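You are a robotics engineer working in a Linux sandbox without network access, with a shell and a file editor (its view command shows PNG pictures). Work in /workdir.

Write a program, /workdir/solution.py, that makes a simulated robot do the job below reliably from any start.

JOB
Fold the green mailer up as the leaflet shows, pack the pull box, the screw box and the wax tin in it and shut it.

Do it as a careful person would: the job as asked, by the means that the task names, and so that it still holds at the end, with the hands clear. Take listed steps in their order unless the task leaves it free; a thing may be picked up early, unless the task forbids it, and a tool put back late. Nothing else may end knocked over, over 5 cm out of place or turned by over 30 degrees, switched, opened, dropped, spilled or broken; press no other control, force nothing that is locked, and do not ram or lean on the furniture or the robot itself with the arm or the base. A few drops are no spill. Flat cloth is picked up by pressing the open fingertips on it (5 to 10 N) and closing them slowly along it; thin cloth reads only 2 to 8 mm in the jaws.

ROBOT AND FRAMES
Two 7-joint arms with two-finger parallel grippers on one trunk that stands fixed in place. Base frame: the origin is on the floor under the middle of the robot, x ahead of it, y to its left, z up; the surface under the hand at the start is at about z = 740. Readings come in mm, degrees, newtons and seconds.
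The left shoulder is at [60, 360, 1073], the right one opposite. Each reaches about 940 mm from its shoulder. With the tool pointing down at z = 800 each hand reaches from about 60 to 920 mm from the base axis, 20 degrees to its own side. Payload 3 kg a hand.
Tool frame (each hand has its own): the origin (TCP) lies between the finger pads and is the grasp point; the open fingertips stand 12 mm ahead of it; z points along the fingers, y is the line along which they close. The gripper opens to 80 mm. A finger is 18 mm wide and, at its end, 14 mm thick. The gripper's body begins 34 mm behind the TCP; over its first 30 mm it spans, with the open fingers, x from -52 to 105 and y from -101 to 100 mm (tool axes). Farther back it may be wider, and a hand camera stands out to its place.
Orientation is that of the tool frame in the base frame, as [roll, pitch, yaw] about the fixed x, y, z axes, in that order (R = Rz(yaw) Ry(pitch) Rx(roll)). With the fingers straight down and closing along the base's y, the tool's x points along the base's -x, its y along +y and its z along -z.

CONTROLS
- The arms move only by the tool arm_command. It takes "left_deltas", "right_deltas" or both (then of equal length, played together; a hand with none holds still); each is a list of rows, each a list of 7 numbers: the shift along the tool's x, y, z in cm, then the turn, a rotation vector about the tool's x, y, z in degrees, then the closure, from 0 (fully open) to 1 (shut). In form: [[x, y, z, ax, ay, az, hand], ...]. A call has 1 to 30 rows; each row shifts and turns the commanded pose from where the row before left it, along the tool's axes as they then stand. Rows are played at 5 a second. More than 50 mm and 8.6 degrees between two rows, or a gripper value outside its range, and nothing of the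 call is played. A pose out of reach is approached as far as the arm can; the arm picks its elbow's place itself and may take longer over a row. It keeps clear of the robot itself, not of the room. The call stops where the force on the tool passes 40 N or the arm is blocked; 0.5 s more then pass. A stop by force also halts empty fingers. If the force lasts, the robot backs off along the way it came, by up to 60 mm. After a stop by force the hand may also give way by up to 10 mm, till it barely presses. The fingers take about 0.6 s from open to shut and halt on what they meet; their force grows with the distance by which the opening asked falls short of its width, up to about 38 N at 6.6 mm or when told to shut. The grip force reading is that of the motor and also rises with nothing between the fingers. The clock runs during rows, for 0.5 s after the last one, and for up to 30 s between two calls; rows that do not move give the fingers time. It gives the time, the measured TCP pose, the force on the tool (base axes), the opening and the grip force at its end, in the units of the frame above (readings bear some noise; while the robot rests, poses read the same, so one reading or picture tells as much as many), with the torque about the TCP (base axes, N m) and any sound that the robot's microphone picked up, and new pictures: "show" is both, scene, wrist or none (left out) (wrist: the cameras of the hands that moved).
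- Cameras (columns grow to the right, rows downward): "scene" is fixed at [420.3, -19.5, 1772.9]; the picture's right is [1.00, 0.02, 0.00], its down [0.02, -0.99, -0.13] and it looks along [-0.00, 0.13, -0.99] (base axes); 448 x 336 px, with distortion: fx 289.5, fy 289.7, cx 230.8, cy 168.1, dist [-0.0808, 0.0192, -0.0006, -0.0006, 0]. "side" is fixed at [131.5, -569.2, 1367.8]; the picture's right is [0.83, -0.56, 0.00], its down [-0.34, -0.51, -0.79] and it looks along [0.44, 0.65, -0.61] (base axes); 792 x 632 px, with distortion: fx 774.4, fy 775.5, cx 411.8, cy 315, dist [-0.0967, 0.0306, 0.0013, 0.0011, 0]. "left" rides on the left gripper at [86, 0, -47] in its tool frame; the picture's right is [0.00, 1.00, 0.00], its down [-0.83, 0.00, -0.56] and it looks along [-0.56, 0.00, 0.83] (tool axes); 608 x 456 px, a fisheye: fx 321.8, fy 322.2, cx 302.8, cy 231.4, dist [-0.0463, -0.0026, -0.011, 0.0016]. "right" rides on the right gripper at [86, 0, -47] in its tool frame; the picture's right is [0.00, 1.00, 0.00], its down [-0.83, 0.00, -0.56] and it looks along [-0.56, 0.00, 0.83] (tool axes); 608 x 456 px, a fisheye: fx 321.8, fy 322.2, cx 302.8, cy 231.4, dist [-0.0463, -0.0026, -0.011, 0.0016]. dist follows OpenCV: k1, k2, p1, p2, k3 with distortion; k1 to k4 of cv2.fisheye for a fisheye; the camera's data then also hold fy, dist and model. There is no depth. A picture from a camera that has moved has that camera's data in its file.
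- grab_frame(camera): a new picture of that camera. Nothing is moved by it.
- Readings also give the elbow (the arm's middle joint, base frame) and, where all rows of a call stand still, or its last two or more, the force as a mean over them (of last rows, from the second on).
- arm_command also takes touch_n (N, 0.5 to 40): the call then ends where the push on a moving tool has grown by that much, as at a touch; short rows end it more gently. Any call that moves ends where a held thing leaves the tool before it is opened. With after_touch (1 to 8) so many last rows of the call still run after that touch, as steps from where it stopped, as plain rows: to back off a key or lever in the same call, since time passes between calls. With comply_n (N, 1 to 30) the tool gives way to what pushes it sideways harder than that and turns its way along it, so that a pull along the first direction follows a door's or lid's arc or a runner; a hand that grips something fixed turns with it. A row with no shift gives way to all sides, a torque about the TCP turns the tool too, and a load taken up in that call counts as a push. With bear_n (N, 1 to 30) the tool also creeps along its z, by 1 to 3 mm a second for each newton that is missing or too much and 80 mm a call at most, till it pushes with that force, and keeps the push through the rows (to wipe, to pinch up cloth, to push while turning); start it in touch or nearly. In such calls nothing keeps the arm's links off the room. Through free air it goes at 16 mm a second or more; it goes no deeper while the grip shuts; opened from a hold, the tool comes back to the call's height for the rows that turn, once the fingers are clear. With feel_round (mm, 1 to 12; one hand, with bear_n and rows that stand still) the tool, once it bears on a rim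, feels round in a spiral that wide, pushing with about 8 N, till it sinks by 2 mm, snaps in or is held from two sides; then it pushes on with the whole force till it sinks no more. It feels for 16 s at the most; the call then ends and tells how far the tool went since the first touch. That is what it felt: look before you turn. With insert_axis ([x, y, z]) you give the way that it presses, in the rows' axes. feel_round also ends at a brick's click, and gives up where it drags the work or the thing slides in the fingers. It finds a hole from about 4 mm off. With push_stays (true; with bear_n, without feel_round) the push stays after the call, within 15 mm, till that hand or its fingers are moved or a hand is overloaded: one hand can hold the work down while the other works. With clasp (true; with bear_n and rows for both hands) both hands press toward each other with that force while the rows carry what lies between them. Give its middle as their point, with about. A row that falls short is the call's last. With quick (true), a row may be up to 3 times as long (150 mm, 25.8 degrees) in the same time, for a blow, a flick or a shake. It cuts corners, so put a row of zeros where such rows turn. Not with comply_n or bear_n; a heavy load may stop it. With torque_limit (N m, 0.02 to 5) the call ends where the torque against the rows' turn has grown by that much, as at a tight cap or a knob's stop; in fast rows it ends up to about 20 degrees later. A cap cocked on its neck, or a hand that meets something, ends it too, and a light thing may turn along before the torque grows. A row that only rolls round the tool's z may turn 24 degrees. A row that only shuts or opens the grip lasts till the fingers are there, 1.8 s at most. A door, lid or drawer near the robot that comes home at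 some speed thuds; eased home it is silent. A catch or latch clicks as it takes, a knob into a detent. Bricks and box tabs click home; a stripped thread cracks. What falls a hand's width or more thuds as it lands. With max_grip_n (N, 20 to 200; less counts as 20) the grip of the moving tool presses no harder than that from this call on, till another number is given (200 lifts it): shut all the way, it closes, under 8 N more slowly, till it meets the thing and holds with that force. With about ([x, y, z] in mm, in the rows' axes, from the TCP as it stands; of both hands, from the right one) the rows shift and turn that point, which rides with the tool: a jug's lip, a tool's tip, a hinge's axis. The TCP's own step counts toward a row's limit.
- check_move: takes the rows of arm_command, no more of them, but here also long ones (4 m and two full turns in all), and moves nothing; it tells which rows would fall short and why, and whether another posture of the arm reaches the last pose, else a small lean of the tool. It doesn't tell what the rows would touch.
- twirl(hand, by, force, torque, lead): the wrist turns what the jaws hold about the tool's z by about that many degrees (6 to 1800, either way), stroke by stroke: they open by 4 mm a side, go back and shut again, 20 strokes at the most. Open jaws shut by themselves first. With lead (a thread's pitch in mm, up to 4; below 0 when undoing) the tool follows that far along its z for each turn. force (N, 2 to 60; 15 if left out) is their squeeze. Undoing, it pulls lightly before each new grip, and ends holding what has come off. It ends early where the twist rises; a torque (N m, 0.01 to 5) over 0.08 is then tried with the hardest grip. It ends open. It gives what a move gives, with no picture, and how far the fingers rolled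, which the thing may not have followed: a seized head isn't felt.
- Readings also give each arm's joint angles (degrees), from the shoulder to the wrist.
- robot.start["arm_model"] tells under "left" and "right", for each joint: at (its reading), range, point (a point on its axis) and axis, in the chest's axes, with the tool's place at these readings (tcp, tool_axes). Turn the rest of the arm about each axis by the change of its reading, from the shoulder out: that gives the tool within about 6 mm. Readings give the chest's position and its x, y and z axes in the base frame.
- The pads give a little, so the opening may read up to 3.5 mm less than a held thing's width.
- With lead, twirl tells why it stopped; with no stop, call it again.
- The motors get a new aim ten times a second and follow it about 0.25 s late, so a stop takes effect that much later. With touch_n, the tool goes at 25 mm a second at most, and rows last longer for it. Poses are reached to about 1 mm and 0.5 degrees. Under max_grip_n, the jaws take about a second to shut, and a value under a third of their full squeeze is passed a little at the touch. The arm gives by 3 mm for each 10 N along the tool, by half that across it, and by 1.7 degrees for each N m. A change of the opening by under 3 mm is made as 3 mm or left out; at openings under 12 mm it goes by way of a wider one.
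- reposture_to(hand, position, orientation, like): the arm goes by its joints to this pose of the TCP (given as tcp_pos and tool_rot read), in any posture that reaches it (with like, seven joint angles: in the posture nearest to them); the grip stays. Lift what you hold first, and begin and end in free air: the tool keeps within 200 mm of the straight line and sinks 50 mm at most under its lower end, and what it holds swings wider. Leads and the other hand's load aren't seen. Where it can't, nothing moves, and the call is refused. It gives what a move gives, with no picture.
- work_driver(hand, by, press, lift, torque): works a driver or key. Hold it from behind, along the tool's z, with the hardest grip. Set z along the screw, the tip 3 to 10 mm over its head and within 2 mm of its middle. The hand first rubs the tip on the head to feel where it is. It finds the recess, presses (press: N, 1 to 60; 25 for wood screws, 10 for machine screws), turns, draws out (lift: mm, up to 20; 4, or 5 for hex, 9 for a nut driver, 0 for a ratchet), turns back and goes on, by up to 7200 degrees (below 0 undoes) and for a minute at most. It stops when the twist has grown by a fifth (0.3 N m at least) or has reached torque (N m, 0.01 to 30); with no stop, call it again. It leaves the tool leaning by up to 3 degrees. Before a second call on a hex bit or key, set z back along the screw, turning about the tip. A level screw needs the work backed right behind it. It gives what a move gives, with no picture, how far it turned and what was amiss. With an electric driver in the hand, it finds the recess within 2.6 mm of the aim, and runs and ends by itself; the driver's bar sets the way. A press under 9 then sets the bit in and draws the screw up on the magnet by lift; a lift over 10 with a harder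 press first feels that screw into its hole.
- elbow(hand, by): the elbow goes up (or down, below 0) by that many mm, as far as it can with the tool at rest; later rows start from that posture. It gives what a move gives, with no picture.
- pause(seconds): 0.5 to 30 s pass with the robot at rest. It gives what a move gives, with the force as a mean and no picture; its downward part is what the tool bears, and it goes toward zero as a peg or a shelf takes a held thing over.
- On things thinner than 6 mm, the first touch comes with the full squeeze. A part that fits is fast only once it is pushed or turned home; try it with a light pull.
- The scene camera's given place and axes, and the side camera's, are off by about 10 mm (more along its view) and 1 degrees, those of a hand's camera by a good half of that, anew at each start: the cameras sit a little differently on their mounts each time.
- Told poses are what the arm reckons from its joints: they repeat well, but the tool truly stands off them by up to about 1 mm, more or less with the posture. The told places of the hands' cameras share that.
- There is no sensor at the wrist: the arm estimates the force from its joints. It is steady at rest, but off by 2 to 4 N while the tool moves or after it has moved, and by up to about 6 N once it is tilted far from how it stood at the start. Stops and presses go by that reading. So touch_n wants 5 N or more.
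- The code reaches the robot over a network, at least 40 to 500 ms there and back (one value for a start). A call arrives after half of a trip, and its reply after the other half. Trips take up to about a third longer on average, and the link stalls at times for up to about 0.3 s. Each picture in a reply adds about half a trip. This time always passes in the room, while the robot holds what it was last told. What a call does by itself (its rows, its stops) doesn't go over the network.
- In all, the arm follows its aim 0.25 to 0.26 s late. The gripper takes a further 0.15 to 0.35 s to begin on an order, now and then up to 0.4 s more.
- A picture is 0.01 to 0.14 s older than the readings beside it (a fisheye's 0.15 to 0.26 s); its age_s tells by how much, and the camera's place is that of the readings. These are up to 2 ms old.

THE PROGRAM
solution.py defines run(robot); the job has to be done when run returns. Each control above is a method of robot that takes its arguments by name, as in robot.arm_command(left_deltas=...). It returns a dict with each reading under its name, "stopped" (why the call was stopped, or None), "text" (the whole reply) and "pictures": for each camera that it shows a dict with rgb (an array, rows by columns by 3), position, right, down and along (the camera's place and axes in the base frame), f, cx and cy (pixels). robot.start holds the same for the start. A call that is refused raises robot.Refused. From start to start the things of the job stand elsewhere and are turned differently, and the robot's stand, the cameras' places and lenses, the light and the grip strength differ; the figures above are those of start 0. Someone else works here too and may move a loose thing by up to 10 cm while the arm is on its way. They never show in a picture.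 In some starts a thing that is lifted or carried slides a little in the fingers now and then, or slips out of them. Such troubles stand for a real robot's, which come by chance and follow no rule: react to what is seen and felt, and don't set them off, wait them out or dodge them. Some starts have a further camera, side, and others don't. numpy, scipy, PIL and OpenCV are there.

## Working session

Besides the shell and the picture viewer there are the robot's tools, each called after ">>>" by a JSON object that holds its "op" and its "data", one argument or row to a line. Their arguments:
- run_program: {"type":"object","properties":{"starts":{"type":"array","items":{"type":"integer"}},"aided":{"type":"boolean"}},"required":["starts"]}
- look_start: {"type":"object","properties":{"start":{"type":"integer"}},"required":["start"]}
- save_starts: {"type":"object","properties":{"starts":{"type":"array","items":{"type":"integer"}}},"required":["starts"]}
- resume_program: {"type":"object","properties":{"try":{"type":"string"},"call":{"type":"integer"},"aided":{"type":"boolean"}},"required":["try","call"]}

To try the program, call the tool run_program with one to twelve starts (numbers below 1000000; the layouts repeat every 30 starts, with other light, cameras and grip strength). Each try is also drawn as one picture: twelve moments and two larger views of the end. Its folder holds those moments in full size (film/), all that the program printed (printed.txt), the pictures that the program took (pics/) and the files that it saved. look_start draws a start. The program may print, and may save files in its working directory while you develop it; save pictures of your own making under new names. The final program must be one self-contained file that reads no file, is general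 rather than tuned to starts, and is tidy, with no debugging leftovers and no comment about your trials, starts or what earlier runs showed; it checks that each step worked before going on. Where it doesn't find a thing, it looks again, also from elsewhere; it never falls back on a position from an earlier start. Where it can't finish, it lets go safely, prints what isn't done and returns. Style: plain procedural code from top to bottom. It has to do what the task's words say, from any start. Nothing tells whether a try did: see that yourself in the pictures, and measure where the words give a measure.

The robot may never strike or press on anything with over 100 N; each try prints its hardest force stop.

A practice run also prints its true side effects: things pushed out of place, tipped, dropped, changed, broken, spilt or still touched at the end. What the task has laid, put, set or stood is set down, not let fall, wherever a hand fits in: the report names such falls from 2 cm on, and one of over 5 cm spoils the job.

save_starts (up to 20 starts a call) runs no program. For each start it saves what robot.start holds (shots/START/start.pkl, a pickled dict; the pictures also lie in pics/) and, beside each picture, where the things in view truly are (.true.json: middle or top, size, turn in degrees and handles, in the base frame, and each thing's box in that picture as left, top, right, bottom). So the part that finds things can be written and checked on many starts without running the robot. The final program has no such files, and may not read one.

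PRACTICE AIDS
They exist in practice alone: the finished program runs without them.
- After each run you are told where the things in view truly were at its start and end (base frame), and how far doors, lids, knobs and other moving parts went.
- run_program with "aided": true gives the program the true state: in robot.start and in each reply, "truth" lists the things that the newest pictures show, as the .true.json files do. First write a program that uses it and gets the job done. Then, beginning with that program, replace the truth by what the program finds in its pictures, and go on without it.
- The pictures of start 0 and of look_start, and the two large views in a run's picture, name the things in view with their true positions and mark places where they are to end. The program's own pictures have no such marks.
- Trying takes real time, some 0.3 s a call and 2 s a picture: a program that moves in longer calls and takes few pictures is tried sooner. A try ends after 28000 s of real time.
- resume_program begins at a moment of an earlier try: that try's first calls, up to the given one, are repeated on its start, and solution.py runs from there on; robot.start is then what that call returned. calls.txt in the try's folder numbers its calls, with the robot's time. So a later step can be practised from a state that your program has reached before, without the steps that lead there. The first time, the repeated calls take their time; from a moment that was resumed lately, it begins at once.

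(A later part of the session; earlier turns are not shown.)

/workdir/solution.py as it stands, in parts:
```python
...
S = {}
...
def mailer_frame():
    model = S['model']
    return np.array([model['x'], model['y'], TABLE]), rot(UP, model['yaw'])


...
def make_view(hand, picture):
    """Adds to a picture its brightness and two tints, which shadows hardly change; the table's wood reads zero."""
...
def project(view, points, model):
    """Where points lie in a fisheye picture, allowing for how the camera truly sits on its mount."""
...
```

```bash
cd /workdir; cat > /tmp/jam.py <<'P'
import sys,pickle; sys.path.insert(0,'.')
from solution import *
out=[]
for n in (25,):
    v=pickle.load(open(f'runs/044_start0/v{n:03d}.pkl','rb')); view=make_view(v['hand'],v['pic']); S['model']={**v['model'],'x':480.7,'y':-0.2,'yaw':5.7}
    o,T=mailer_frame()
    us=np.arange(-70,70,.125); ws=np.arange(70,-25,-.125)
    U,W=np.meshgrid(us,ws); P=np.dstack([U,np.full(U.shape,85.),W])@T.T+o
    im=cv2.remap(v['pic']['rgb'],project(view,P,S['model']).astype(np.float32),None,cv2.INTER_CUBIC)
    out.append(np.clip(im*2.2,0,255).astype(np.uint8))
cv2.imwrite('view/jam.png',np.vstack(out)[...,::-1])
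P
python /tmp/jam.py; cp "runs/051_start14/j_(14, 32).png" view/j.png; ls runs/047_start0/film runs/051_start14/film
```

```text
runs/047_start0/film:
00_183s.png
01_209s.png
02_223s.png
03_251s.png
04_280s.png
05_298s.png
06_347s.png
07_369s.png
08_420s.png
09_482s.png
10_523s.png
11_575s.png

runs/051_start14/film:
00_543s.png
01_543s.png
02_543s.png
03_543s.png
04_543s.png
05_543s.png
06_561s.png
07_561s.png
08_561s.png
09_561s.png
10_561s.png
11_561s.png
```

View /workdir/view/jam.png

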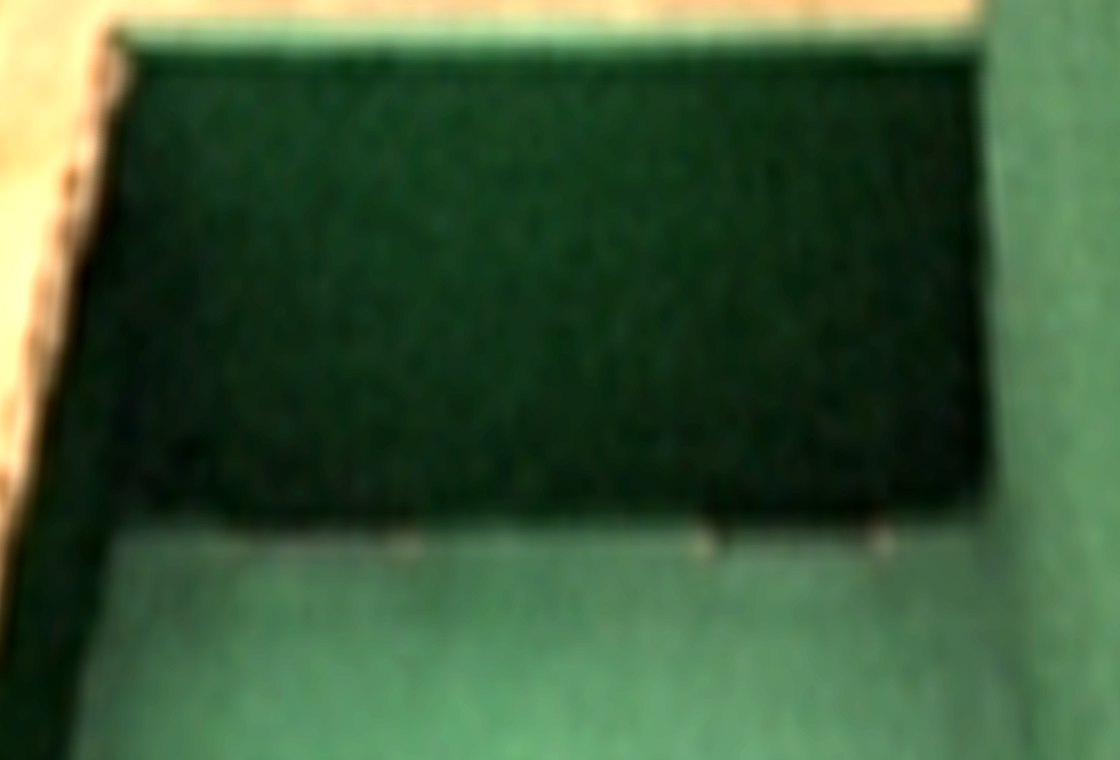

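View /workdir/view/j.png

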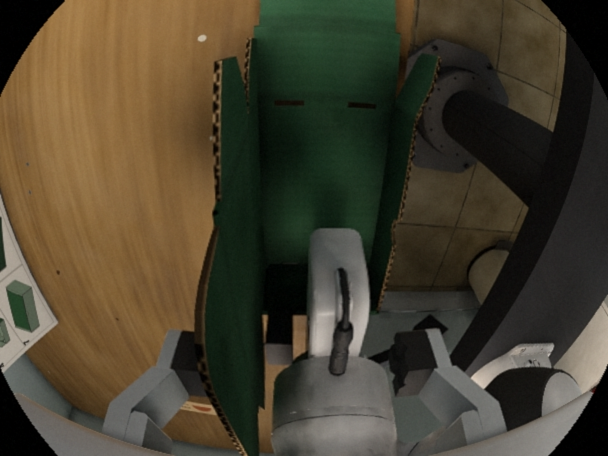

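```bash
cd /workdir; ls; ls src dev; wc -l src/*; cat mk.sh; cat src/1_base.py
```

```text
dev
mk.sh
pics
runs
shots
solution.py
src
start0
view
dev:
a.py
b.py
c.py
cam.py
crop.py
dbg.py
dry.py
ed.py
f.py
g.py
geo.py
h.py
i.py
lg.sh
lib.py
lib0.py
mock.py
x1.py
x2.py

src:
1_base.py
2_vision.py
3_prepare.py
4_tray.py
5_lid.py
9_run.py
  222 src/1_base.py
  288 src/2_vision.py
  226 src/3_prepare.py
  259 src/4_tray.py
  177 src/5_lid.py
   40 src/9_run.py
 1212 total
# sh mk.sh FIRST LAST TRIES [run folder]  -> debug build;  sh mk.sh final -> clean build
if [ "$1" = final ]; then cat src/*.py > solution.py; exit; fi
cat src/*.py dev/dbg.py > solution.py; if [ -n "$X" ]; then cat dev/$X.py >> solution.py; fi
python - "$@" >> solution.py <<'P'
import sys,base64
f,l,t=map(int,sys.argv[1:4]); st=None
if len(sys.argv)>4:
    st=base64.b64encode(open(f'runs/{sys.argv[4]}/state_{f-1}.pkl','rb').read()).decode()
    import re
    tm=[x.split()[2] for x in open(f'runs/{sys.argv[4]}/log.txt') if x.startswith(f'== {f-1} ')][0]
    print([x.strip() for x in open(f'runs/{sys.argv[4]}/calls.txt') if abs(float(x.split()[1])-float(tm))<3],tm,file=sys.stderr)
print(f'FIRST, LAST, TRIES, STATE = {f}, {l}, {t}, {st!r}')
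P
"""Folds the green mailer, packs the pull box, the screw box and the wax tin in it and shuts it.

Lengths are in mm and angles in degrees. Most places are given in the mailer's frame: u runs from the middle
of its floor toward the lid, v to the left and w up from the table. A side is +1 (left) or -1 (right).
Creases spring back by about half, so each is bent well past its final angle and held there for a while.
"""
import re

import cv2
import numpy as np
from scipy.spatial.transform import Rotation

TABLE = 740.0
HANDS = ('left', 'right')
SIDE = {'left': 1, 'right': -1}
OTHER = {'left': 'right', 'right': 'left'}
ELBOW_UP = [10, 0, 0, 135, 0, 45, 10]
UP, ACROSS = np.array([0., 0., 1.]), np.array([0., 1., 0.])
DWELL = 20
THINGS = {'pull box': (110, 48, 27), 'screw box': (56, 36, 17), 'wax tin': (49, 49, 18)}

# What is known: the last readings, each hand's aim, the scene's model and the things' places.
S = {}


class Setback(Exception):
    """A step did not go as planned."""


def require(condition, problem):
    if not condition:
        raise Setback(problem)


# ---------------------------------------------------------------- geometry

def sind(angle):
    return np.sin(np.radians(angle))


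def cosd(angle):
    return np.cos(np.radians(angle))


def wrap(angle, period=360):
    return (angle + period / 2) % period - period / 2


def rot(axis, angle):
    return cv2.Rodrigues(np.asarray(axis, float) * np.radians(angle))[0]


def axes(z, x):
    return np.column_stack([x, np.cross(z, x), z])


def downward(heading, pitch=0, roll=0):
    """Fingers down with the camera toward the heading; the tips then swing toward the tool's x and y."""
    return axes(-UP, [cosd(heading), sind(heading), 0]) @ rot([0, 1, 0], pitch) @ rot([1, 0, 0], -roll)


def astride(angle, side):
    """Fingers astride a panel that has risen by this angle from lying toward the front."""
    return axes([cosd(angle), 0, -sind(angle)], [0, side, 0])


def from_side(side, lean, roll):
    """The wrist leans out to a side; the camera is on top at roll 0 and in front at roll 90."""
    top = np.array([0, -side * cosd(lean), sind(lean)])
    return axes([0, -side * sind(lean), -cosd(lean)], cosd(roll) * top - [sind(roll), 0, 0])


def put(point, R, local=(0, 0, 12), opening=None):
    """The waypoint that brings a point of the tool to a place."""
    return np.asarray(point, float) - R @ local, R, opening


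def touch(point, normal, R, local=(0, 0, 12), half=(9, 14), opening=None):
    """The waypoint at which a fingertip of this half size just meets a panel through the point."""
    slant = np.abs(R.T @ normal)
    return put(np.add(point, np.multiply(normal, 1.5 + slant[:2] @ half)), R, local, opening)


# ---------------------------------------------------------------- motion

def measured(hand):
    reading = S['reading']
    return np.array(reading[hand + '_tcp_pos']), Rotation.from_euler('xyz', reading[hand + '_tool_rot'], True).as_matrix()


def width(hand):
    return S['reading'][hand + '_width']


def note(reading):
    S['reading'], S['views'] = reading, None
    S['clicks'] += sum(line.count('click') for line in reading['text'].splitlines() if line.startswith('heard'))


def rest(seconds):
    note(S['robot'].pause(seconds=seconds))


def subdivide(paths, step, turn):
    """Cuts the hands' waypoints (place, axes, opening; None keeps one) into poses one row apart."""
    poses = {hand: [S['aim'][hand]] for hand in paths}
    for waypoints in zip(*paths.values()):
        legs, count = {}, 1
        for hand, waypoint in zip(paths, waypoints):
            last = poses[hand][-1]
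            p, R, opening = (old if new is None else new for old, new in zip(last, waypoint))
            shift, spin = p - last[0], Rotation.from_matrix(last[1].T @ R).as_rotvec(True)
            count = int(max(count, np.ceil(np.linalg.norm(shift) / step - 1e-6), np.ceil(np.linalg.norm(spin) / turn - 1e-6)))
            legs[hand] = last[0], last[1], shift, spin, opening
        for hand, (p, R, shift, spin, opening) in legs.items():
            poses[hand] += [(p + shift * k / count, R @ rot(spin, k / count), opening) for k in range(1, count + 1)]
    return poses


def row(before, after):
    shift = before[1].T @ (after[0] - before[0]) / 10
    spin = Rotation.from_matrix(before[1].T @ after[1]).as_rotvec(True)
    return [float(value) for value in (*shift, *spin, 1 - after[2] / 80)]


def play(paths, step=35, turn=8, **limits):
    """Moves the hands together through waypoints in the base frame; an open hand may lose touch on the way."""
    poses = subdivide(paths, step, turn)
    for first in range(0, len(next(iter(poses.values()))) - 1, 30):
        parts = {hand: path[first:first + 31] for hand, path in poses.items()}
        note(S['robot'].arm_command(**{hand + '_deltas': list(map(row, part, part[1:])) for hand, part in parts.items()}, **limits))
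        stop = S['reading']['stopped'] or ('out of reach' if 'out of reach' in S['reading']['text'] else None)
        for hand, part in parts.items():
            S['aim'][hand] = (*measured(hand), part[-1][2]) if stop else part[-1]
        if stop:
            require('held thing left' in stop and all(S['aim'][hand][2] for hand in HANDS if hand in stop), stop)
            done = first + int(re.search(r'\d+', stop).group())
            return play({hand: path[done:] for hand, path in poses.items()}, step, turn, **limits)


def mailer_frame():
    model = S['model']
    return np.array([model['x'], model['y'], TABLE]), rot(UP, model['yaw'])


def to_base(waypoint):
    (origin, turn), (p, R, opening) = mailer_frame(), waypoint
    return None if p is None else origin + turn @ p, None if R is None else turn @ R, opening


def aim(hand):
    """The hand's commanded place and axes in the mailer's frame."""
    (origin, turn), (p, R, _) = mailer_frame(), S['aim'][hand]
    return turn.T @ (p - origin), turn.T @ R


def lag(hand):
    """How far the hand stands off its commanded place, in the mailer's frame."""
    return mailer_frame()[1].T @ (measured(hand)[0] - S['aim'][hand][0])


def go_both(paths, **pace):
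    play({hand: [to_base(waypoint) for waypoint in path] for hand, path in paths.items()}, **pace)


def go(hand, *waypoints, **pace):
    """Moves one hand through waypoints in the mailer's frame."""
    go_both({hand: waypoints}, **pace)


def shift(hand, *offsets, **pace):
    """Moves one hand through places counted from where it is, in the mailer's axes."""
    go(hand, *[(aim(hand)[0] + offset, None, None) for offset in offsets], **pace)


def grip(hand, opening):
    play({hand: [(None, None, opening)]})


def swing(hand, waypoint):
    """Takes an empty hand by its joints to a high waypoint in the base frame, with the elbow up."""
    p, R, opening = waypoint
    if np.linalg.norm(S['aim'][hand][0] - p) > 0.1 or not np.allclose(S['aim'][hand][1], R, atol=1e-3):
        orientation = Rotation.from_matrix(R).as_euler('xyz', True).tolist()
        note(S['robot'].reposture_to(hand=hand, position=list(map(float, p)), orientation=orientation, like=ELBOW_UP))
        S['aim'][hand] = (*measured(hand), S['aim'][hand][2]) if S['reading']['stopped'] else (np.array(p, float), R, S['aim'][hand][2])
        require(not S['reading']['stopped'], S['reading']['stopped'])
    if opening != S['aim'][hand][2]:
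        grip(hand, opening)


def rise(hand, height=280):
    p = S['aim'][hand][0]
    if p[2] < TABLE + height - 1:
        play({hand: [(np.array([p[0], p[1], TABLE + height]), None, None)]})


def ready(hand, place, R, opening):
    """Lifts an empty hand and sets it at a high place in the mailer's frame."""
    rise(hand, min(place[2], 250))
    swing(hand, to_base((place, R, opening)))


def withdraw():
    """Lets go and backs both hands out to their sides, well above the table."""
    for hand in HANDS:
        opening = min(80, width(hand) + 12)
        S['aim'][hand] = (*S['aim'][hand][:2], opening)
        p, R, _ = S['aim'][hand]
        for waypoint in [(p, R, opening), (p - 50 * R[:, 2], R, opening)] if p[2] < TABLE + 260 else []:
            try:
                play({hand: [waypoint]}, step=10)
            except (Setback, S['robot'].Refused) as problem:
                print(f'The {hand} hand could not back out: {problem}')
    for hand in HANDS:
        try:
            rise(hand)
            play({hand: [(np.array([500, 300 * SIDE[hand], TABLE + 310]), None, None)]})
        except (Setback, S['robot'].Refused) as problem:
            print(f'The {hand} hand could not leave: {problem}')
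```

```bash
cd /workdir; cat src/4_tray.py
```

```text
# ---------------------------------------------------------------- raising the back and the front wall

def holds_card(hand, layers=1):
    return abs(width(hand) - 3 * layers) < 1.2 + 0.4 * layers


def lift_front_edge(squeeze):
    """The left hand pins the back wall; a right finger pad presses on the front edge and lifts it by friction."""
    pin, R = downward(180, 42), astride(87.5, -1)

    def pad(angle, depth, dw=0):
        radius, tilt = 171 - depth, 6 * min(angle / 12, 1)
        point = [56.5 - radius * cosd(angle) + tilt * sind(angle), -62, 0.6 + radius * sind(angle) + tilt * cosd(angle) + dw]
        return put(point, R, (0, 38, 12), 76)

    ready('left', [60, 200, 250], pin, 72)
    ready('right', [-80, -140, 250], R, 76)
    go_both({'left': [put([78, 60, 120], pin, (-9, 0, 12)), put([78, -45, 10], pin, (-9, 0, 12))],
             'right': [pad(0, -10, 150), pad(0, -10, 10)]})
    go('left', put([78, -45, -2], pin, (-9, 0, 12)), step=1.5)
    go('right', pad(0, -6, 0.7), step=2)
    before = lag('left')[0] - lag('right')[0]
    go('right', pad(0, 6.3, 0.7), step=2)
    felt = lag('left')[0] - lag('right')[0] - before
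    depth = 6.3 + np.clip(squeeze - felt, -2.5, 3.5)
    go('right', pad(0, depth, 0.7), pad(0, depth, -3), step=1.5)
    go('right', *[pad(angle, depth - angle / 60) for angle in range(1, 44, 3)], step=4)
    rest(5)
    go('right', *[pad(angle, depth - angle / 60) for angle in range(40, 27, -3)], pad(20, depth - 3.3), pad(14, depth - 4.3), pad(14, -25), step=6)


def fork_front_edge(start):
    """Slips one right finger under the raised front edge, lifts it further and takes hold of it."""
    def fork(angle, radius):
        return put([56.5 - radius * cosd(angle), -62, 1.5 + radius * sind(angle)], astride(max(45, angle), -1), (0, 20, 0), 40)

    go('right', fork(start - 3, 200), fork(start - 3, 168), *[fork(angle, 168) for angle in np.arange(start + 4, 51, 5)], step=15)
    go('right', floor_raised(55), step=10)
    grip('right', 0)


def floor_raised(angle, front=0, dw=0):
    """Where the right hand holds the front wall when the floor stands at an angle and the wall is bent from it."""
    hinge = np.array([56.5 - 113 * cosd(angle), -62, 1.5 + 113 * sind(angle) + dw])
    return hinge + 52 * np.array([-cosd(angle + front), 0, sind(angle + front)]), astride(angle + front, -1), None


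def carry_to(x, waypoint):
    S['model'] = {**S['model'], 'x': x, 'y': 0, 'yaw': 0}
    go('right', waypoint, step=15)


def bend_back_wall():
    """Turns the floor over onto the lid by its front edge; laid down again, it leaves the back wall standing."""
    for squeeze in (6, 7, 5, 6):
        look()
        lift_front_edge(squeeze)
        fork_front_edge(16)
        go('left', put([78, -45, 15], downward(180, 42), (-9, 0, 12)), step=3)
        shift('left', [20, 60, 70], [0, 230, 200])
        if holds_card('right'):
            break
        withdraw()
        square_blank()
    require(holds_card('right'), 'the front edge does not come up')
    carry_to(S['crease'], floor_raised(55))
    pin = downward(270, 42)
    ready('left', [130, 200, 250], pin, 66)
    go('left', put([180, 45, 100], pin, (-9, 0, 12)), put([180, 45, 10], pin, (-9, 0, 12)))
    go('left', put([180, 45, -1.5], pin, (-9, 0, 12)), step=1.5)
    go('right', *[floor_raised(angle, dw=-1) for angle in range(60, 106, 5)], step=15)
    shift('left', [0, 0, 16], step=3)
    shift('left', [0, 150, 100], [-80, 300, 230])
    for angle in range(110, 141, 5):
        behind = 0.6 * max(0, angle - 125)
        go('right', (floor_raised(angle, -behind)[0], astride(angle - 1.4 * behind, -1), None), step=15)
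    rest(DWELL)
    go('right', *[floor_raised(angle) for angle in range(130, 54, -5)], step=15)
    carry_to(S['flat'], floor_raised(55))
    go('right', *[floor_raised(angle, 55 - angle) for angle in range(50, -1, -5)], step=15)
    carry_to(S['work'], floor_raised(0, 55))
    go('right', *[floor_raised(0, angle, -1) for angle in (60, 70, 80, 90, 90, 90, 90, 80, 70, 58)], step=5)
    expect(back=69, front=43, lid=0, flap=0)
    grip('right', 44)
    shift('right', [-20, 0, 30], [-30, 0, 100], step=10)
    look()
    require(S['model']['back'] > 58, 'the back wall does not stay up')


def bend_front_wall():
    """The left hand pins the floor while the right fingertips push the front wall far over."""
    R = downward(180, -28)

    def push(angle):
        return touch([-56.5 - 46 * cosd(angle), -42, 1.5 + 46 * sind(angle)], [-sind(angle), 0, -cosd(angle)], R, opening=50)

    look()
    start = S['model']['front'] - 16
    ready('left', [11, 150, 260], downward(180, 7), 80)
    go('left', ([11, 88, 113], None, None), ([11, 88, 23], None, None))
    go('left', ([11, 88, 9.5], None, None), step=1.5)
    ready('right', [-130, -90, 250], R, 50)
    go('right', ([-150, -42, 100], R, None), ([-150, -42, 60], R, None), push(start))
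    go('right', *map(push, np.linspace(start, 120, 10)), step=10)
    go('right', *map(push, (128, 135, 145, 152, 158)), step=4)
    rest(DWELL)
    go('right', *map(push, range(150, 59, -10)), ([-150, -42, 60], R, None), step=10)
    go('right', ([-140, -70, 200], R, None))
    shift('left', [0, 0, 14], step=3)
    shift('left', [0, 0, 90], [-10, 70, 220])
    expect(front=91, left_front_ear=-26, right_front_ear=-26)
    look()
    require(S['model']['front'] > 80, 'the front wall does not stay up')


# ---------------------------------------------------------------- folding the side walls

def take_front_wall(hand, v):
    """Pinches the front wall, v from its middle on the hand's side, and presses the mailer to the table."""
    side, angle = SIDE[hand], S['model']['front']
    R, place = astride(90, side), np.array([-56.5, v * side, 46.5])
    over = place - [45 * cosd(angle), 0, 0]
    ready(hand, [-90, 170 * side, 260], R, 40)
    go(hand, (over + [-50, 0, 70], R, None), (over + [-10, 0, 50], R, None))
    go(hand, (over + [-4, 0, 0], R, None), step=15)
    go(hand, (place, R, 0))
    rest(0.5)
    require(holds_card(hand), 'the fingers missed the front wall')
    shift(hand, [0, 0, -3.5], step=2)
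    expect(front=90, loose=False)


def leave_front_wall(hand):
    shift(hand, [0, 0, 3.5])
    grip(hand, 40)
    shift(hand, [-4, 0, 55], [-50, 0, 70], [-50, 130 * SIDE[hand], 200], step=20)


def fold_ears(hand):
    """Pushes the front ear and then the back ear far in, until they stay across the side."""
    side, finger = SIDE[hand], (0, -25 * SIDE[hand], 12)
    outside, behind, inside = downward(180, 0, -22 * side), downward(180 + 90 * side, 65), downward(180, -26, -15 * side)

    def front(angle):
        point = [-56.5 + 42 * sind(angle), side * (90 + 42 * cosd(angle)), 42]
        return touch(point, [-cosd(angle), side * sind(angle), 0], outside, finger, (9, 7), 36)

    def back(angle, R):
        point = [56.5 - 44 * sind(angle), side * (90 + 44 * cosd(angle)), 36]
        return touch(point, [cosd(angle), side * sind(angle), 0], R, *((finger, (9, 7)) if R is inside else ()))

    ready(hand, [-20, 220 * side, 250], outside, 36)
    go(hand, put([-105, 135 * side, 90], outside, finger), front(-55))
    go(hand, *map(front, [*range(-45, 91, 15), *range(100, 146, 9)]), step=10)
    rest(DWELL)
    go(hand, *map(front, range(135, 59, -15)), put([-20, 160 * side, 80], outside, finger), step=15)
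    expect(**{hand + ' front ear': 86}, loose=False)
    go(hand, put([0, 200 * side, 120], outside, opening=0), put([100, 200 * side, 60], behind),
       put([100, 180 * side, 36], behind), put([100, 133 * side, 36], behind), step=25)
    go(hand, put([60, 133 * side, 36], behind), *[back(angle, behind) for angle in range(20, 91, 10)], step=10)
    go(hand, back(70, behind), back(50, behind), put([40, 170 * side, 45], behind), step=15)
    go(hand, put([0, 220 * side, 120], behind), put([-10, 170 * side, 90], inside, finger, 36), put([35, 148 * side, 36], inside, finger))
    go(hand, *[back(angle, inside) for angle in [*range(50, 101, 10), *range(110, 147, 9)]], step=10)
    rest(DWELL)
    go(hand, *[back(angle, inside) for angle in range(135, 59, -15)], put([10, 180 * side, 100], inside, finger), step=15)
    expect(**{hand + ' back ear': 83}, loose=False)


def raise_side(hand):
    """The holding hand tips the mailer so that this one gets under the side panel and can push it up."""
    side, holder, low = SIDE[hand], OTHER[hand], from_side(SIDE[hand], 46, 0)
    held, hinge = aim(holder), np.array([56.5, 0, 0])

    def tipped(angle, dw=3):
        return hinge + rot(ACROSS, angle) @ (held[0] + dw * UP - hinge), rot(ACROSS, angle) @ held[1], None

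    def under(angle, radius=108, R=low, u=-32):
        return touch([u, side * (93.5 + radius * cosd(angle)), 1.5 + radius * sind(angle)], [0, side * sind(angle), -cosd(angle)], R)

    def on_table(v, w):
        return put([-32, v * side, w], low, (-9, 0, 12))

    ready(hand, [-10, 220 * side, 200], low, 0)
    go_both({hand: [on_table(232, 100), on_table(232, 2)], holder: [tipped(0), tipped(18)]})
    go_both({hand: [on_table(217, 2), on_table(212, 12), under(22, 112), under(30, 110), under(35)],
             holder: [tipped(18), tipped(18), tipped(12), tipped(0, 5), tipped(0, 1.5)]}, step=5)
    go(hand, *[under(40 + 40 * k, R=from_side(side, 46 - 16 * k, 90 * k), u=-32 + 26 * k) for k in np.linspace(0, 1, 9)], step=10)
    require(holds_card(holder), 'the front wall slipped out')


def push_back_wall(hand):
    """Leaves the front wall and pushes the lid's top forward until the back wall stands square."""
    v, u = 50 * SIDE[hand], 56.5 + 190 * cosd(S['model']['back']) / sind(S['model']['back'])
    shift(hand, [0, 0, 2])
    grip(hand, 60)
    shift(hand, [0, 0, 70], step=10)
    go(hand, ([-20, v, 250], astride(90, SIDE[hand]), None), ([u - 4, v, 250], None, None), ([u - 4, v, 202], None, None))
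    go(hand, ([(u + 35) / 2, v, 210], None, None), ([18, v, 212], None, None), step=8)


def latch_side(hand):
    """The fingers bring the inner wall's tabs over the floor's slots and the palm presses them in."""
    def seat(opening, w):
        return [-6, (95 - opening / 2) * SIDE[hand], w], from_side(SIDE[hand], 0, 90), opening

    S['clicks'] = 0
    go(hand, seat(30, 34), seat(24, 32), step=2)
    for opening in (9.6, 10.4, 8.8, 9.6):
        go(hand, seat(16, 32), seat(16, 32), step=2)
        go(hand, seat(opening, 32), seat(opening, 32), step=2)
        go(hand, seat(opening, 24), step=1)
        go(hand, seat(opening, 32), step=2)
        if S['clicks']:
            return grip(hand, 32)
    raise Setback(f'the tabs of the {hand} side wall did not click home')


def roll_side(hand):
    """One finger backs the outer wall while the other rolls the inner wall over it and into the floor's slots."""
    side, holder = SIDE[hand], OTHER[hand]

    def over(angle, lean, opening, spare=0):
        R = from_side(side, lean, 90)
        top = np.array([-6, side * (93.5 - 7 * sind(angle / 2)), 61 + 7 * cosd(angle / 2)])
        along, normal = np.array([0, -side * sind(angle), cosd(angle)]), [0, side * cosd(angle), sind(angle)]
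        place = touch(top + 44 * along, normal, R, (0, -side * (opening / 2 + 7), 12), (9, 7))[0]
        gap = side * (place + R @ [0, side * opening / 2, 12])[1] - 95.5 - spare
        if angle > 70 or (angle > 30 and gap < 0):
            place = place + along * gap / sind(angle)
        return place, R, opening

    go(hand, over(-22, 30, 50), step=3)
    go(hand, *[over(angle, 35, 50, 6) for angle in range(-15, 66, 10)], step=6)
    go(hand, over(72, 35, 50, 5), over(80, 35, 50, 2), over(88, 33, 50), step=4)
    leaning = S['model']['back'] < 86
    if leaning:
        push_back_wall(holder)
    else:
        leave_front_wall(holder)
    go(hand, over(95, 28, 44), over(100, 24, 38), over(110, 16, 38), over(120, 16, 38),
       over(130, 8, 38), over(137, 8, 38), over(144, 3, 38), step=4)
    latch_side(hand)
    shift(hand, [0, 0, 65], [-30, 130 * side, 125])
    if leaning:
        shift(holder, [40, 0, 0], [40, 0, 50], [-20, -120 * side, 70], step=15)
    expect(back=91, **{f'{hand} {panel}': angle for panel, angle in
                       (('front ear', 90), ('back ear', 90), ('outer wall', 90), ('wall top', 82), ('inner wall', 98))}, loose=False)


def fold_side(hand):
    look()
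    take_front_wall(OTHER[hand], 64)
    look(hand)
    fold_ears(hand)
    raise_side(hand)
    roll_side(hand)
    look()
```

```bash
cd /workdir; cat src/2_vision.py
```

```text
# ---------------------------------------------------------------- the mailer's shape

def rim(corners):
    """Points along a closed outline, about 6 mm apart."""
    corners = np.array(corners, float)
    return np.vstack([np.linspace(a, b, int(np.linalg.norm(b - a) // 6) + 1, endpoint=False)
                      for a, b in zip(corners, np.roll(corners, -1, 0))])


def blank_panels():
    """Each panel's parent, a point of its hinge, its direction from there and its outline in the flat blank."""
    def both_halves(half):
        return rim(half + [(u, -v) for u, v in reversed(half)])

    panels = {
        'floor': (None, (0, 0), (1, 0), both_halves([(-56.5, 93.5), (56.5, 93.5)])),
        'front': ('floor', (-56.5, 0), (-1, 0), both_halves([(-105, 3), (-109, 8), (-114.5, 10), (-114.5, 90.5), (-56.5, 90.5)])),
        'back': ('floor', (56.5, 0), (1, 0), both_halves([(56.5, 90.5), (115.5, 90.5)])),
        'lid': ('back', (115.5, 0), (1, 0), both_halves([(115.5, 82), (225, 82)])),
        'flap': ('lid', (225, 0), (1, 0), both_halves([(225, 78), (258, 78), (268, 75), (275, 68), (278, 58)]))}
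    side_panels = {
        'front ear': ('front', 90, [(-112.5, 90), (-110.5, 116), (-97, 142), (-63, 142), (-59.5, 138), (-59.5, 90)]),
        'back ear': ('back', 90, [(59.5, 90), (59.5, 138), (63, 142), (98, 142), (112, 116), (113.5, 90)]),
        'wing': ('lid', 82, [(119, 82), (121, 92), (127, 103), (137, 113), (150, 123), (165, 132), (202, 132), (218, 82)]),
        'outer wall': ('floor', 93.5, [(-58, 93.5), (-58, 153), (58, 153), (58, 93.5)]),
        'wall top': ('outer wall', 153, [(-54.5, 153), (-54.5, 160), (54.5, 160), (54.5, 153)]),
        'inner wall': ('wall top', 160, [(-54.3, 160), (-51, 216), (51, 216), (54.3, 160)])}
    for hand, side in SIDE.items():
        for name, (parent, v, corners) in side_panels.items():
            parent = parent if parent in panels else f'{hand} {parent}'
            panels[f'{hand} {name}'] = parent, (0, side * v), (0, side), rim(corners) * [1, side]
    return panels


PANELS = blank_panels()


def faces(model, eye):
    """The outline of each panel's face that is turned to the eye, in the base frame."""
    placed = {None: (rot(UP, model['yaw']), np.array([model['x'], model['y'], TABLE + 1.5]))}
    outlines = []
    for name, (parent, hinge, outward, points) in PANELS.items():
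        R, origin = placed[parent]
        fold, hinge = rot([outward[1], -outward[0], 0], model[name]), np.array([*hinge, 0])
        R, origin = placed[name] = R @ fold, origin + R @ (hinge - fold @ hinge)
        outlines.append(origin + points @ R[:, :2].T + 1.5 * np.sign((eye - origin) @ R[:, 2]) * R[:, 2])
    return outlines


# ---------------------------------------------------------------- pictures

def make_view(hand, picture):
    """Adds to a picture its brightness and two tints, which shadows hardly change; the table's wood reads zero."""
    rgb = cv2.GaussianBlur(picture['rgb'].astype(np.float32), (0, 0), 0.7) + 4
    logs = np.log(rgb)
    tone = np.dstack([logs[..., 1], logs[..., 1] - logs[..., 0], logs[..., 1] - logs[..., 2]])
    wood = (tone[..., 1] < 0) & (tone[..., 2] - tone[..., 1] > 0.45)
    require(wood.sum() > 2000, 'the table is not in view')
    level = np.median(tone[wood], axis=0)
    tone -= level
    rows, columns = np.indices(wood.shape)
    valid = np.hypot(columns - picture['cx'], rows - picture['cy']) < 0.94 * picture['f']
    vote = valid * ((tone[..., 1] > 0.5) * 1.0 - ((tone[..., 1] < 0.12) & (tone[..., 2] > -0.25)))
    return dict(picture, hand=hand, position=np.array(picture['position'], float),
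                axes=np.column_stack([picture[axis] for axis in ('right', 'down', 'along')]),
                tone=tone * valid[..., None], vote=vote.astype(np.float32),
                green=rgb[..., 1] - rgb[..., 0] * np.exp(level[1]))


def photograph(*hands):
    rest(0.5)
    return [make_view(hand, S['robot'].grab_frame(camera=hand)['pictures'][hand]) for hand in hands]


def project(view, points, model):
    """Where points lie in a fisheye picture, allowing for how the camera truly sits on its mount."""
    mount = [model[view['hand'], k] for k in range(6)]
    local = ((points - view['position']) @ view['axes'] - mount[:3]) @ rot(mount[3:], 1)
    radius = np.hypot(local[..., 0], local[..., 1]) + 1e-9
    angle = np.arctan2(radius, local[..., 2])
    bend = np.polyval([*view['dist'][3::-1], 1], np.minimum(angle, 1.3) ** 2)
    return local[..., :2] * (angle * bend / radius)[..., None] * [view['f'], view['fy']] + [view['cx'], view['cy']]


def sample(image, pixels):
    return cv2.remap(image, pixels.astype(np.float32), None, cv2.INTER_LINEAR)


def top_view(view, layer, xs, ys, height=0):
    """A layer of a picture as it lies on a level plane; rows follow ys and columns follow xs."""
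    points = np.dstack([*np.meshgrid(xs, ys), np.full((len(ys), len(xs)), TABLE + height)])
    return sample(view[layer], project(view, points, S['model']))


# ---------------------------------------------------------------- fitting the mailer to pictures

SPLITS = np.cumsum([len(panel[3]) for panel in PANELS.values()])[:-1]
NEXT = np.concatenate([np.roll(part, -1) for part in np.split(np.arange(sum(len(p[3]) for p in PANELS.values())), SPLITS)])


def outline_pixels(view, model):
    return project(view, np.vstack(faces(model, view['position'])), model)


def silhouette(view, pixels):
    mask = np.zeros(view['vote'].shape, np.uint8)
    for outline in np.split(np.int32(pixels * 16), SPLITS):
        cv2.fillPoly(mask, [outline], 1, shift=4)
    return mask


def overlap(views, model):
    """Green pixels less wooden pixels within the model's silhouette."""
    return sum(float(view['vote'][silhouette(view, outline_pixels(view, model)) > 0].sum()) for view in views)


def climb(views, model, spread, scales=(2, 1, 0.5, 0.25)):
    """Roughly fits the model's free values, given with their spreads, by trying steps that shrink."""
    def merit(trial):
        return overlap(views, trial) - 20 * sum(((trial[key] - model[key]) / spread[key]) ** 2 for key in spread)

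    best, top = model, merit(model)
    for scale in scales:
        for _ in range(4):
            before = top
            for key in spread:
                for sign in (1, -1):
                    trial = {**best, key: best[key] + sign * scale * spread[key]}
                    score = merit(trial)
                    if score > top:
                        best, top = trial, score
                        break
            if top == before:
                break
    return best


def find_edges(view, model, reach):
    """Pairs points of the model's silhouette with edges between green and wood that lie within reach.

    Returns their numbers, normals and edge positions, and how many points had only green or wood beside them."""
    pixels = outline_pixels(view, model)
    mask = silhouette(view, pixels)
    middle, along = (pixels + pixels[NEXT]) / 2, pixels[NEXT] - pixels
    normal = along[:, ::-1] * [1, -1] / (np.linalg.norm(along, axis=1, keepdims=True) + 1e-9)
    covered = sample(mask, middle[:, None] + normal[:, None] * np.array([-5, -2.5, 2.5, 5])[:, None]).astype(int)
    outward = covered[:, :2].sum(1) - covered[:, 2:].sum(1)
    normal *= np.sign(outward)[:, None]
    steps = np.arange(-reach - 3, reach + 3.1, 0.5)
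    line = middle[:, None] + normal[:, None] * steps[:, None]
    vote, green = sample(view['vote'], line), sample(view['green'], line)
    centre = len(steps) // 2
    clear = (np.abs(outward) == 2) & (np.abs(vote[:, [centre - 6, centre + 6]]).min(1) > 0.5)
    is_edge = (vote[:, :-12] > 0.5) & (vote[:, 12:] < -0.5)
    strength = is_edge * (green[:, 4:-8] - green[:, 8:-4]) * np.exp(-(steps[6:-6] / reach) ** 2)
    index = np.flatnonzero((np.abs(outward) == 2) & (strength.max(1) > 0))
    start = strength[index].argmax(1)
    profile = green[index[:, None], start[:, None] + np.arange(13)]
    inner, outer = profile[:, :2].mean(1), profile[:, -2:].mean(1)
    share = (profile[:, 2:-2].mean(1) - outer) / np.maximum(inner - outer, 1)
    offset = steps[start + 6] + 4.5 * (np.clip(share, 0, 1) - 0.5)
    return index, normal[index], middle[index] + normal[index] * offset[:, None], clear.sum()


def refine(views, model, spread, expected=None, reaches=(12, 8, 5, 3, 3)):
    """Fits the model's free values to the edges; also returns the share of edges that agree in the worst view."""
    keys, sigma = list(spread), np.array(list(spread.values()), float)
    prior = np.array([(expected or model)[key] for key in keys])
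    for reach in reaches:
        edges = [find_edges(view, model, reach) for view in views]

        def misses(trial):
            result = []
            for view, (index, normal, target, _) in zip(views, edges):
                pixels = outline_pixels(view, trial)
                result.append((((pixels[index] + pixels[NEXT[index]]) / 2 - target) * normal).sum(1))
            return result

        miss = np.concatenate(misses(model))
        slope = np.column_stack([(np.concatenate(misses({**model, key: model[key] + 0.01})) - miss) / 0.01 for key in keys])
        values, change = np.array([model[key] for key in keys]), np.zeros(len(keys))
        for _ in range(4):
            weighted = slope.T / (1 + ((miss + slope @ change) / (reach / 4)) ** 2)
            change = -np.linalg.solve(weighted @ slope + np.diag(sigma ** -2), weighted @ miss + (values - prior) / sigma ** 2)
        model = {**model, **dict(zip(keys, values + change))}
    return model, min((np.abs(miss) < 2).sum() / max(edge[3], 30) for miss, edge in zip(misses(model), edges))


def fit(views):
    """Updates the mailer's place and its loose panels from pictures; tells whether they agree with it."""
    expected = S['model']
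    loose = dict.fromkeys(S['loose'], 8)
    for pose in ({'x': 5, 'y': 5, 'yaw': 3}, {'x': 30, 'y': 30, 'yaw': 10}):
        model = climb(views, expected, pose) if pose['x'] > 5 else expected
        model = climb(views, model, {'x': 5, 'y': 5, 'yaw': 3, **loose})
        model, agreement = refine(views, model, {**pose, **loose}, expected)
        if agreement > 0.7:
            S['model'] = model
            return True
    return False


def stand_by(hand, u=0, v=170, w=280):
    """Sets an empty hand above its side of the mailer, looking across it."""
    ready(hand, [u, v * SIDE[hand], w], downward(90 * SIDE[hand]), 80)


def look(*hands):
    """Finds the mailer anew with these free hands (both, if none is named), from elsewhere if need be."""
    hands = hands or HANDS
    if S['views']:
        return S['views']
    for place in ((0, 170, 280), (-40, 230, 320), (40, 140, 330)):
        for hand in sorted(hands, key=lambda hand: SIDE[hand] * aim(hand)[0][1]):
            stand_by(hand, *place)
        views = photograph(*hands)
        if fit(views):
            S['views'] = views
            return views
    raise Setback('the mailer does not look as it should')


def expect(loose=None, **angles):
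    """Notes the angles at which panels should now stand, and whether they are free to stand elsewhere."""
    for name, angle in angles.items():
        name = name.replace('_', ' ')
        S['model'][name] = angle
        S['loose'] = [panel for panel in S['loose'] if panel != name] + [name] * (loose is not False)


# ---------------------------------------------------------------- finding the things to pack

def drawing(name, scale):
    """A thing's top with its print and a margin of table, in the tones of make_view."""
    length, breadth, _ = THINGS[name]
    x, y = np.meshgrid(*(np.arange(-(size // 2 + 5) // scale * scale, size / 2 + 5 + scale / 2, scale) for size in (length, breadth)))
    x, y = x - x.mean(), y - y.mean()

    def patch(left, right, top, bottom):
        return np.minimum.reduce([x - left, right - x, y - top, bottom - y])

    face = patch(-length / 2, length / 2, -breadth / 2, breadth / 2)
    layers = {
        'pull box': [(face, (0.55, 0.1, -0.16)), (patch(-4, 48, -11, -4), (0.1, 0.09, -0.16)), (patch(-4, 48, 5, 11), (0.35, 0.1, -0.16)),
                     (np.minimum(10.4 - y, 21 * (1 - np.hypot((x + 30) / 19, (y - 10.4) / 24.4))), (-0.1, -0.39, 0.11))],
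        'screw box': [(face, (0.8, 0.24, -0.45)), (patch(-22, 22, -7.5, -0.5), (0.35, 0.24, -0.45)),
                      (patch(-16, 16, 5.5, 12), (0.55, 0.24, -0.45)), (patch(-28, 28, -18, -14), (-0.2, 0.7, -0.9))],
        'wax tin': [(24.5 - np.hypot(x, y), (0.15, 0.15, -0.2)), (22 - np.hypot(x, y), (-0.45, 1.2, -0.35)),
                    (patch(-16, 16, -8, -2), (0.05, 0.5, -0.15)), (patch(-14, 14, 4, 9.5), (-0.15, 0.7, -0.2))]}
    image = np.zeros((*x.shape, 3))
    for depth, tone in layers[name]:
        image += np.clip(depth / (scale + 1) + 0.5, 0, 1)[..., None] * (tone - image)
    return image.astype(np.float32)


def match(view, name, centre, radius, yaws, scale, floor):
    """The best likeness of a thing near a place: its score and its x, y and yaw."""
    weights = np.float32([0.5, 1, 1])
    template = drawing(name, scale) * weights
    energy = ((template - template.mean((0, 1))) ** 2).sum()
    half = int((radius + THINGS[name][0] * 0.6 + 8) / scale)
    steps = scale * np.arange(-half, half + 1)
    image = top_view(view, 'tone', centre[0] + steps, centre[1] - steps, floor + THINGS[name][2]) * weights
    best = 0, None
    for yaw in yaws:
        turned = cv2.warpAffine(image, cv2.getRotationMatrix2D((half, half), -float(yaw), 1), image.shape[:2])
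        contrast = cv2.matchTemplate(turned, template, cv2.TM_CCOEFF) / energy
        score = cv2.matchTemplate(turned, template, cv2.TM_CCOEFF_NORMED) * np.clip(contrast / 0.6, 0, 1)
        along, across = np.meshgrid(*(scale * (np.arange(n) - (n - 1) / 2) for n in score.shape[::-1]))
        peak = np.unravel_index(np.argmax(score * (np.hypot(along, across) <= radius)), score.shape)
        if score[peak] > best[0]:
            place = np.add(centre[:2], rot(UP, yaw)[:2, :2] @ [along[peak], -across[peak]])
            best = score[peak], np.array([*place, yaw])
    return best


def spot(views, name, centre=None, radius=330, floor=0):
    """The x, y and yaw of a thing within a radius of a place (else of where each view looks), or None."""
    best = 0.72, None
    for view in views:
        middle = (560, 0.6 * view['position'][1]) if centre is None else centre
        _, rough = match(view, name, middle, radius, range(0, 360, 12), 3 if centre is None else 2, floor)
        if rough is not None:
            found = match(view, name, rough, 6, rough[2] + np.arange(-9, 9.1, 1), 1, floor)
            best = max(best, found, key=lambda pair: pair[0])
    return best[1]
```

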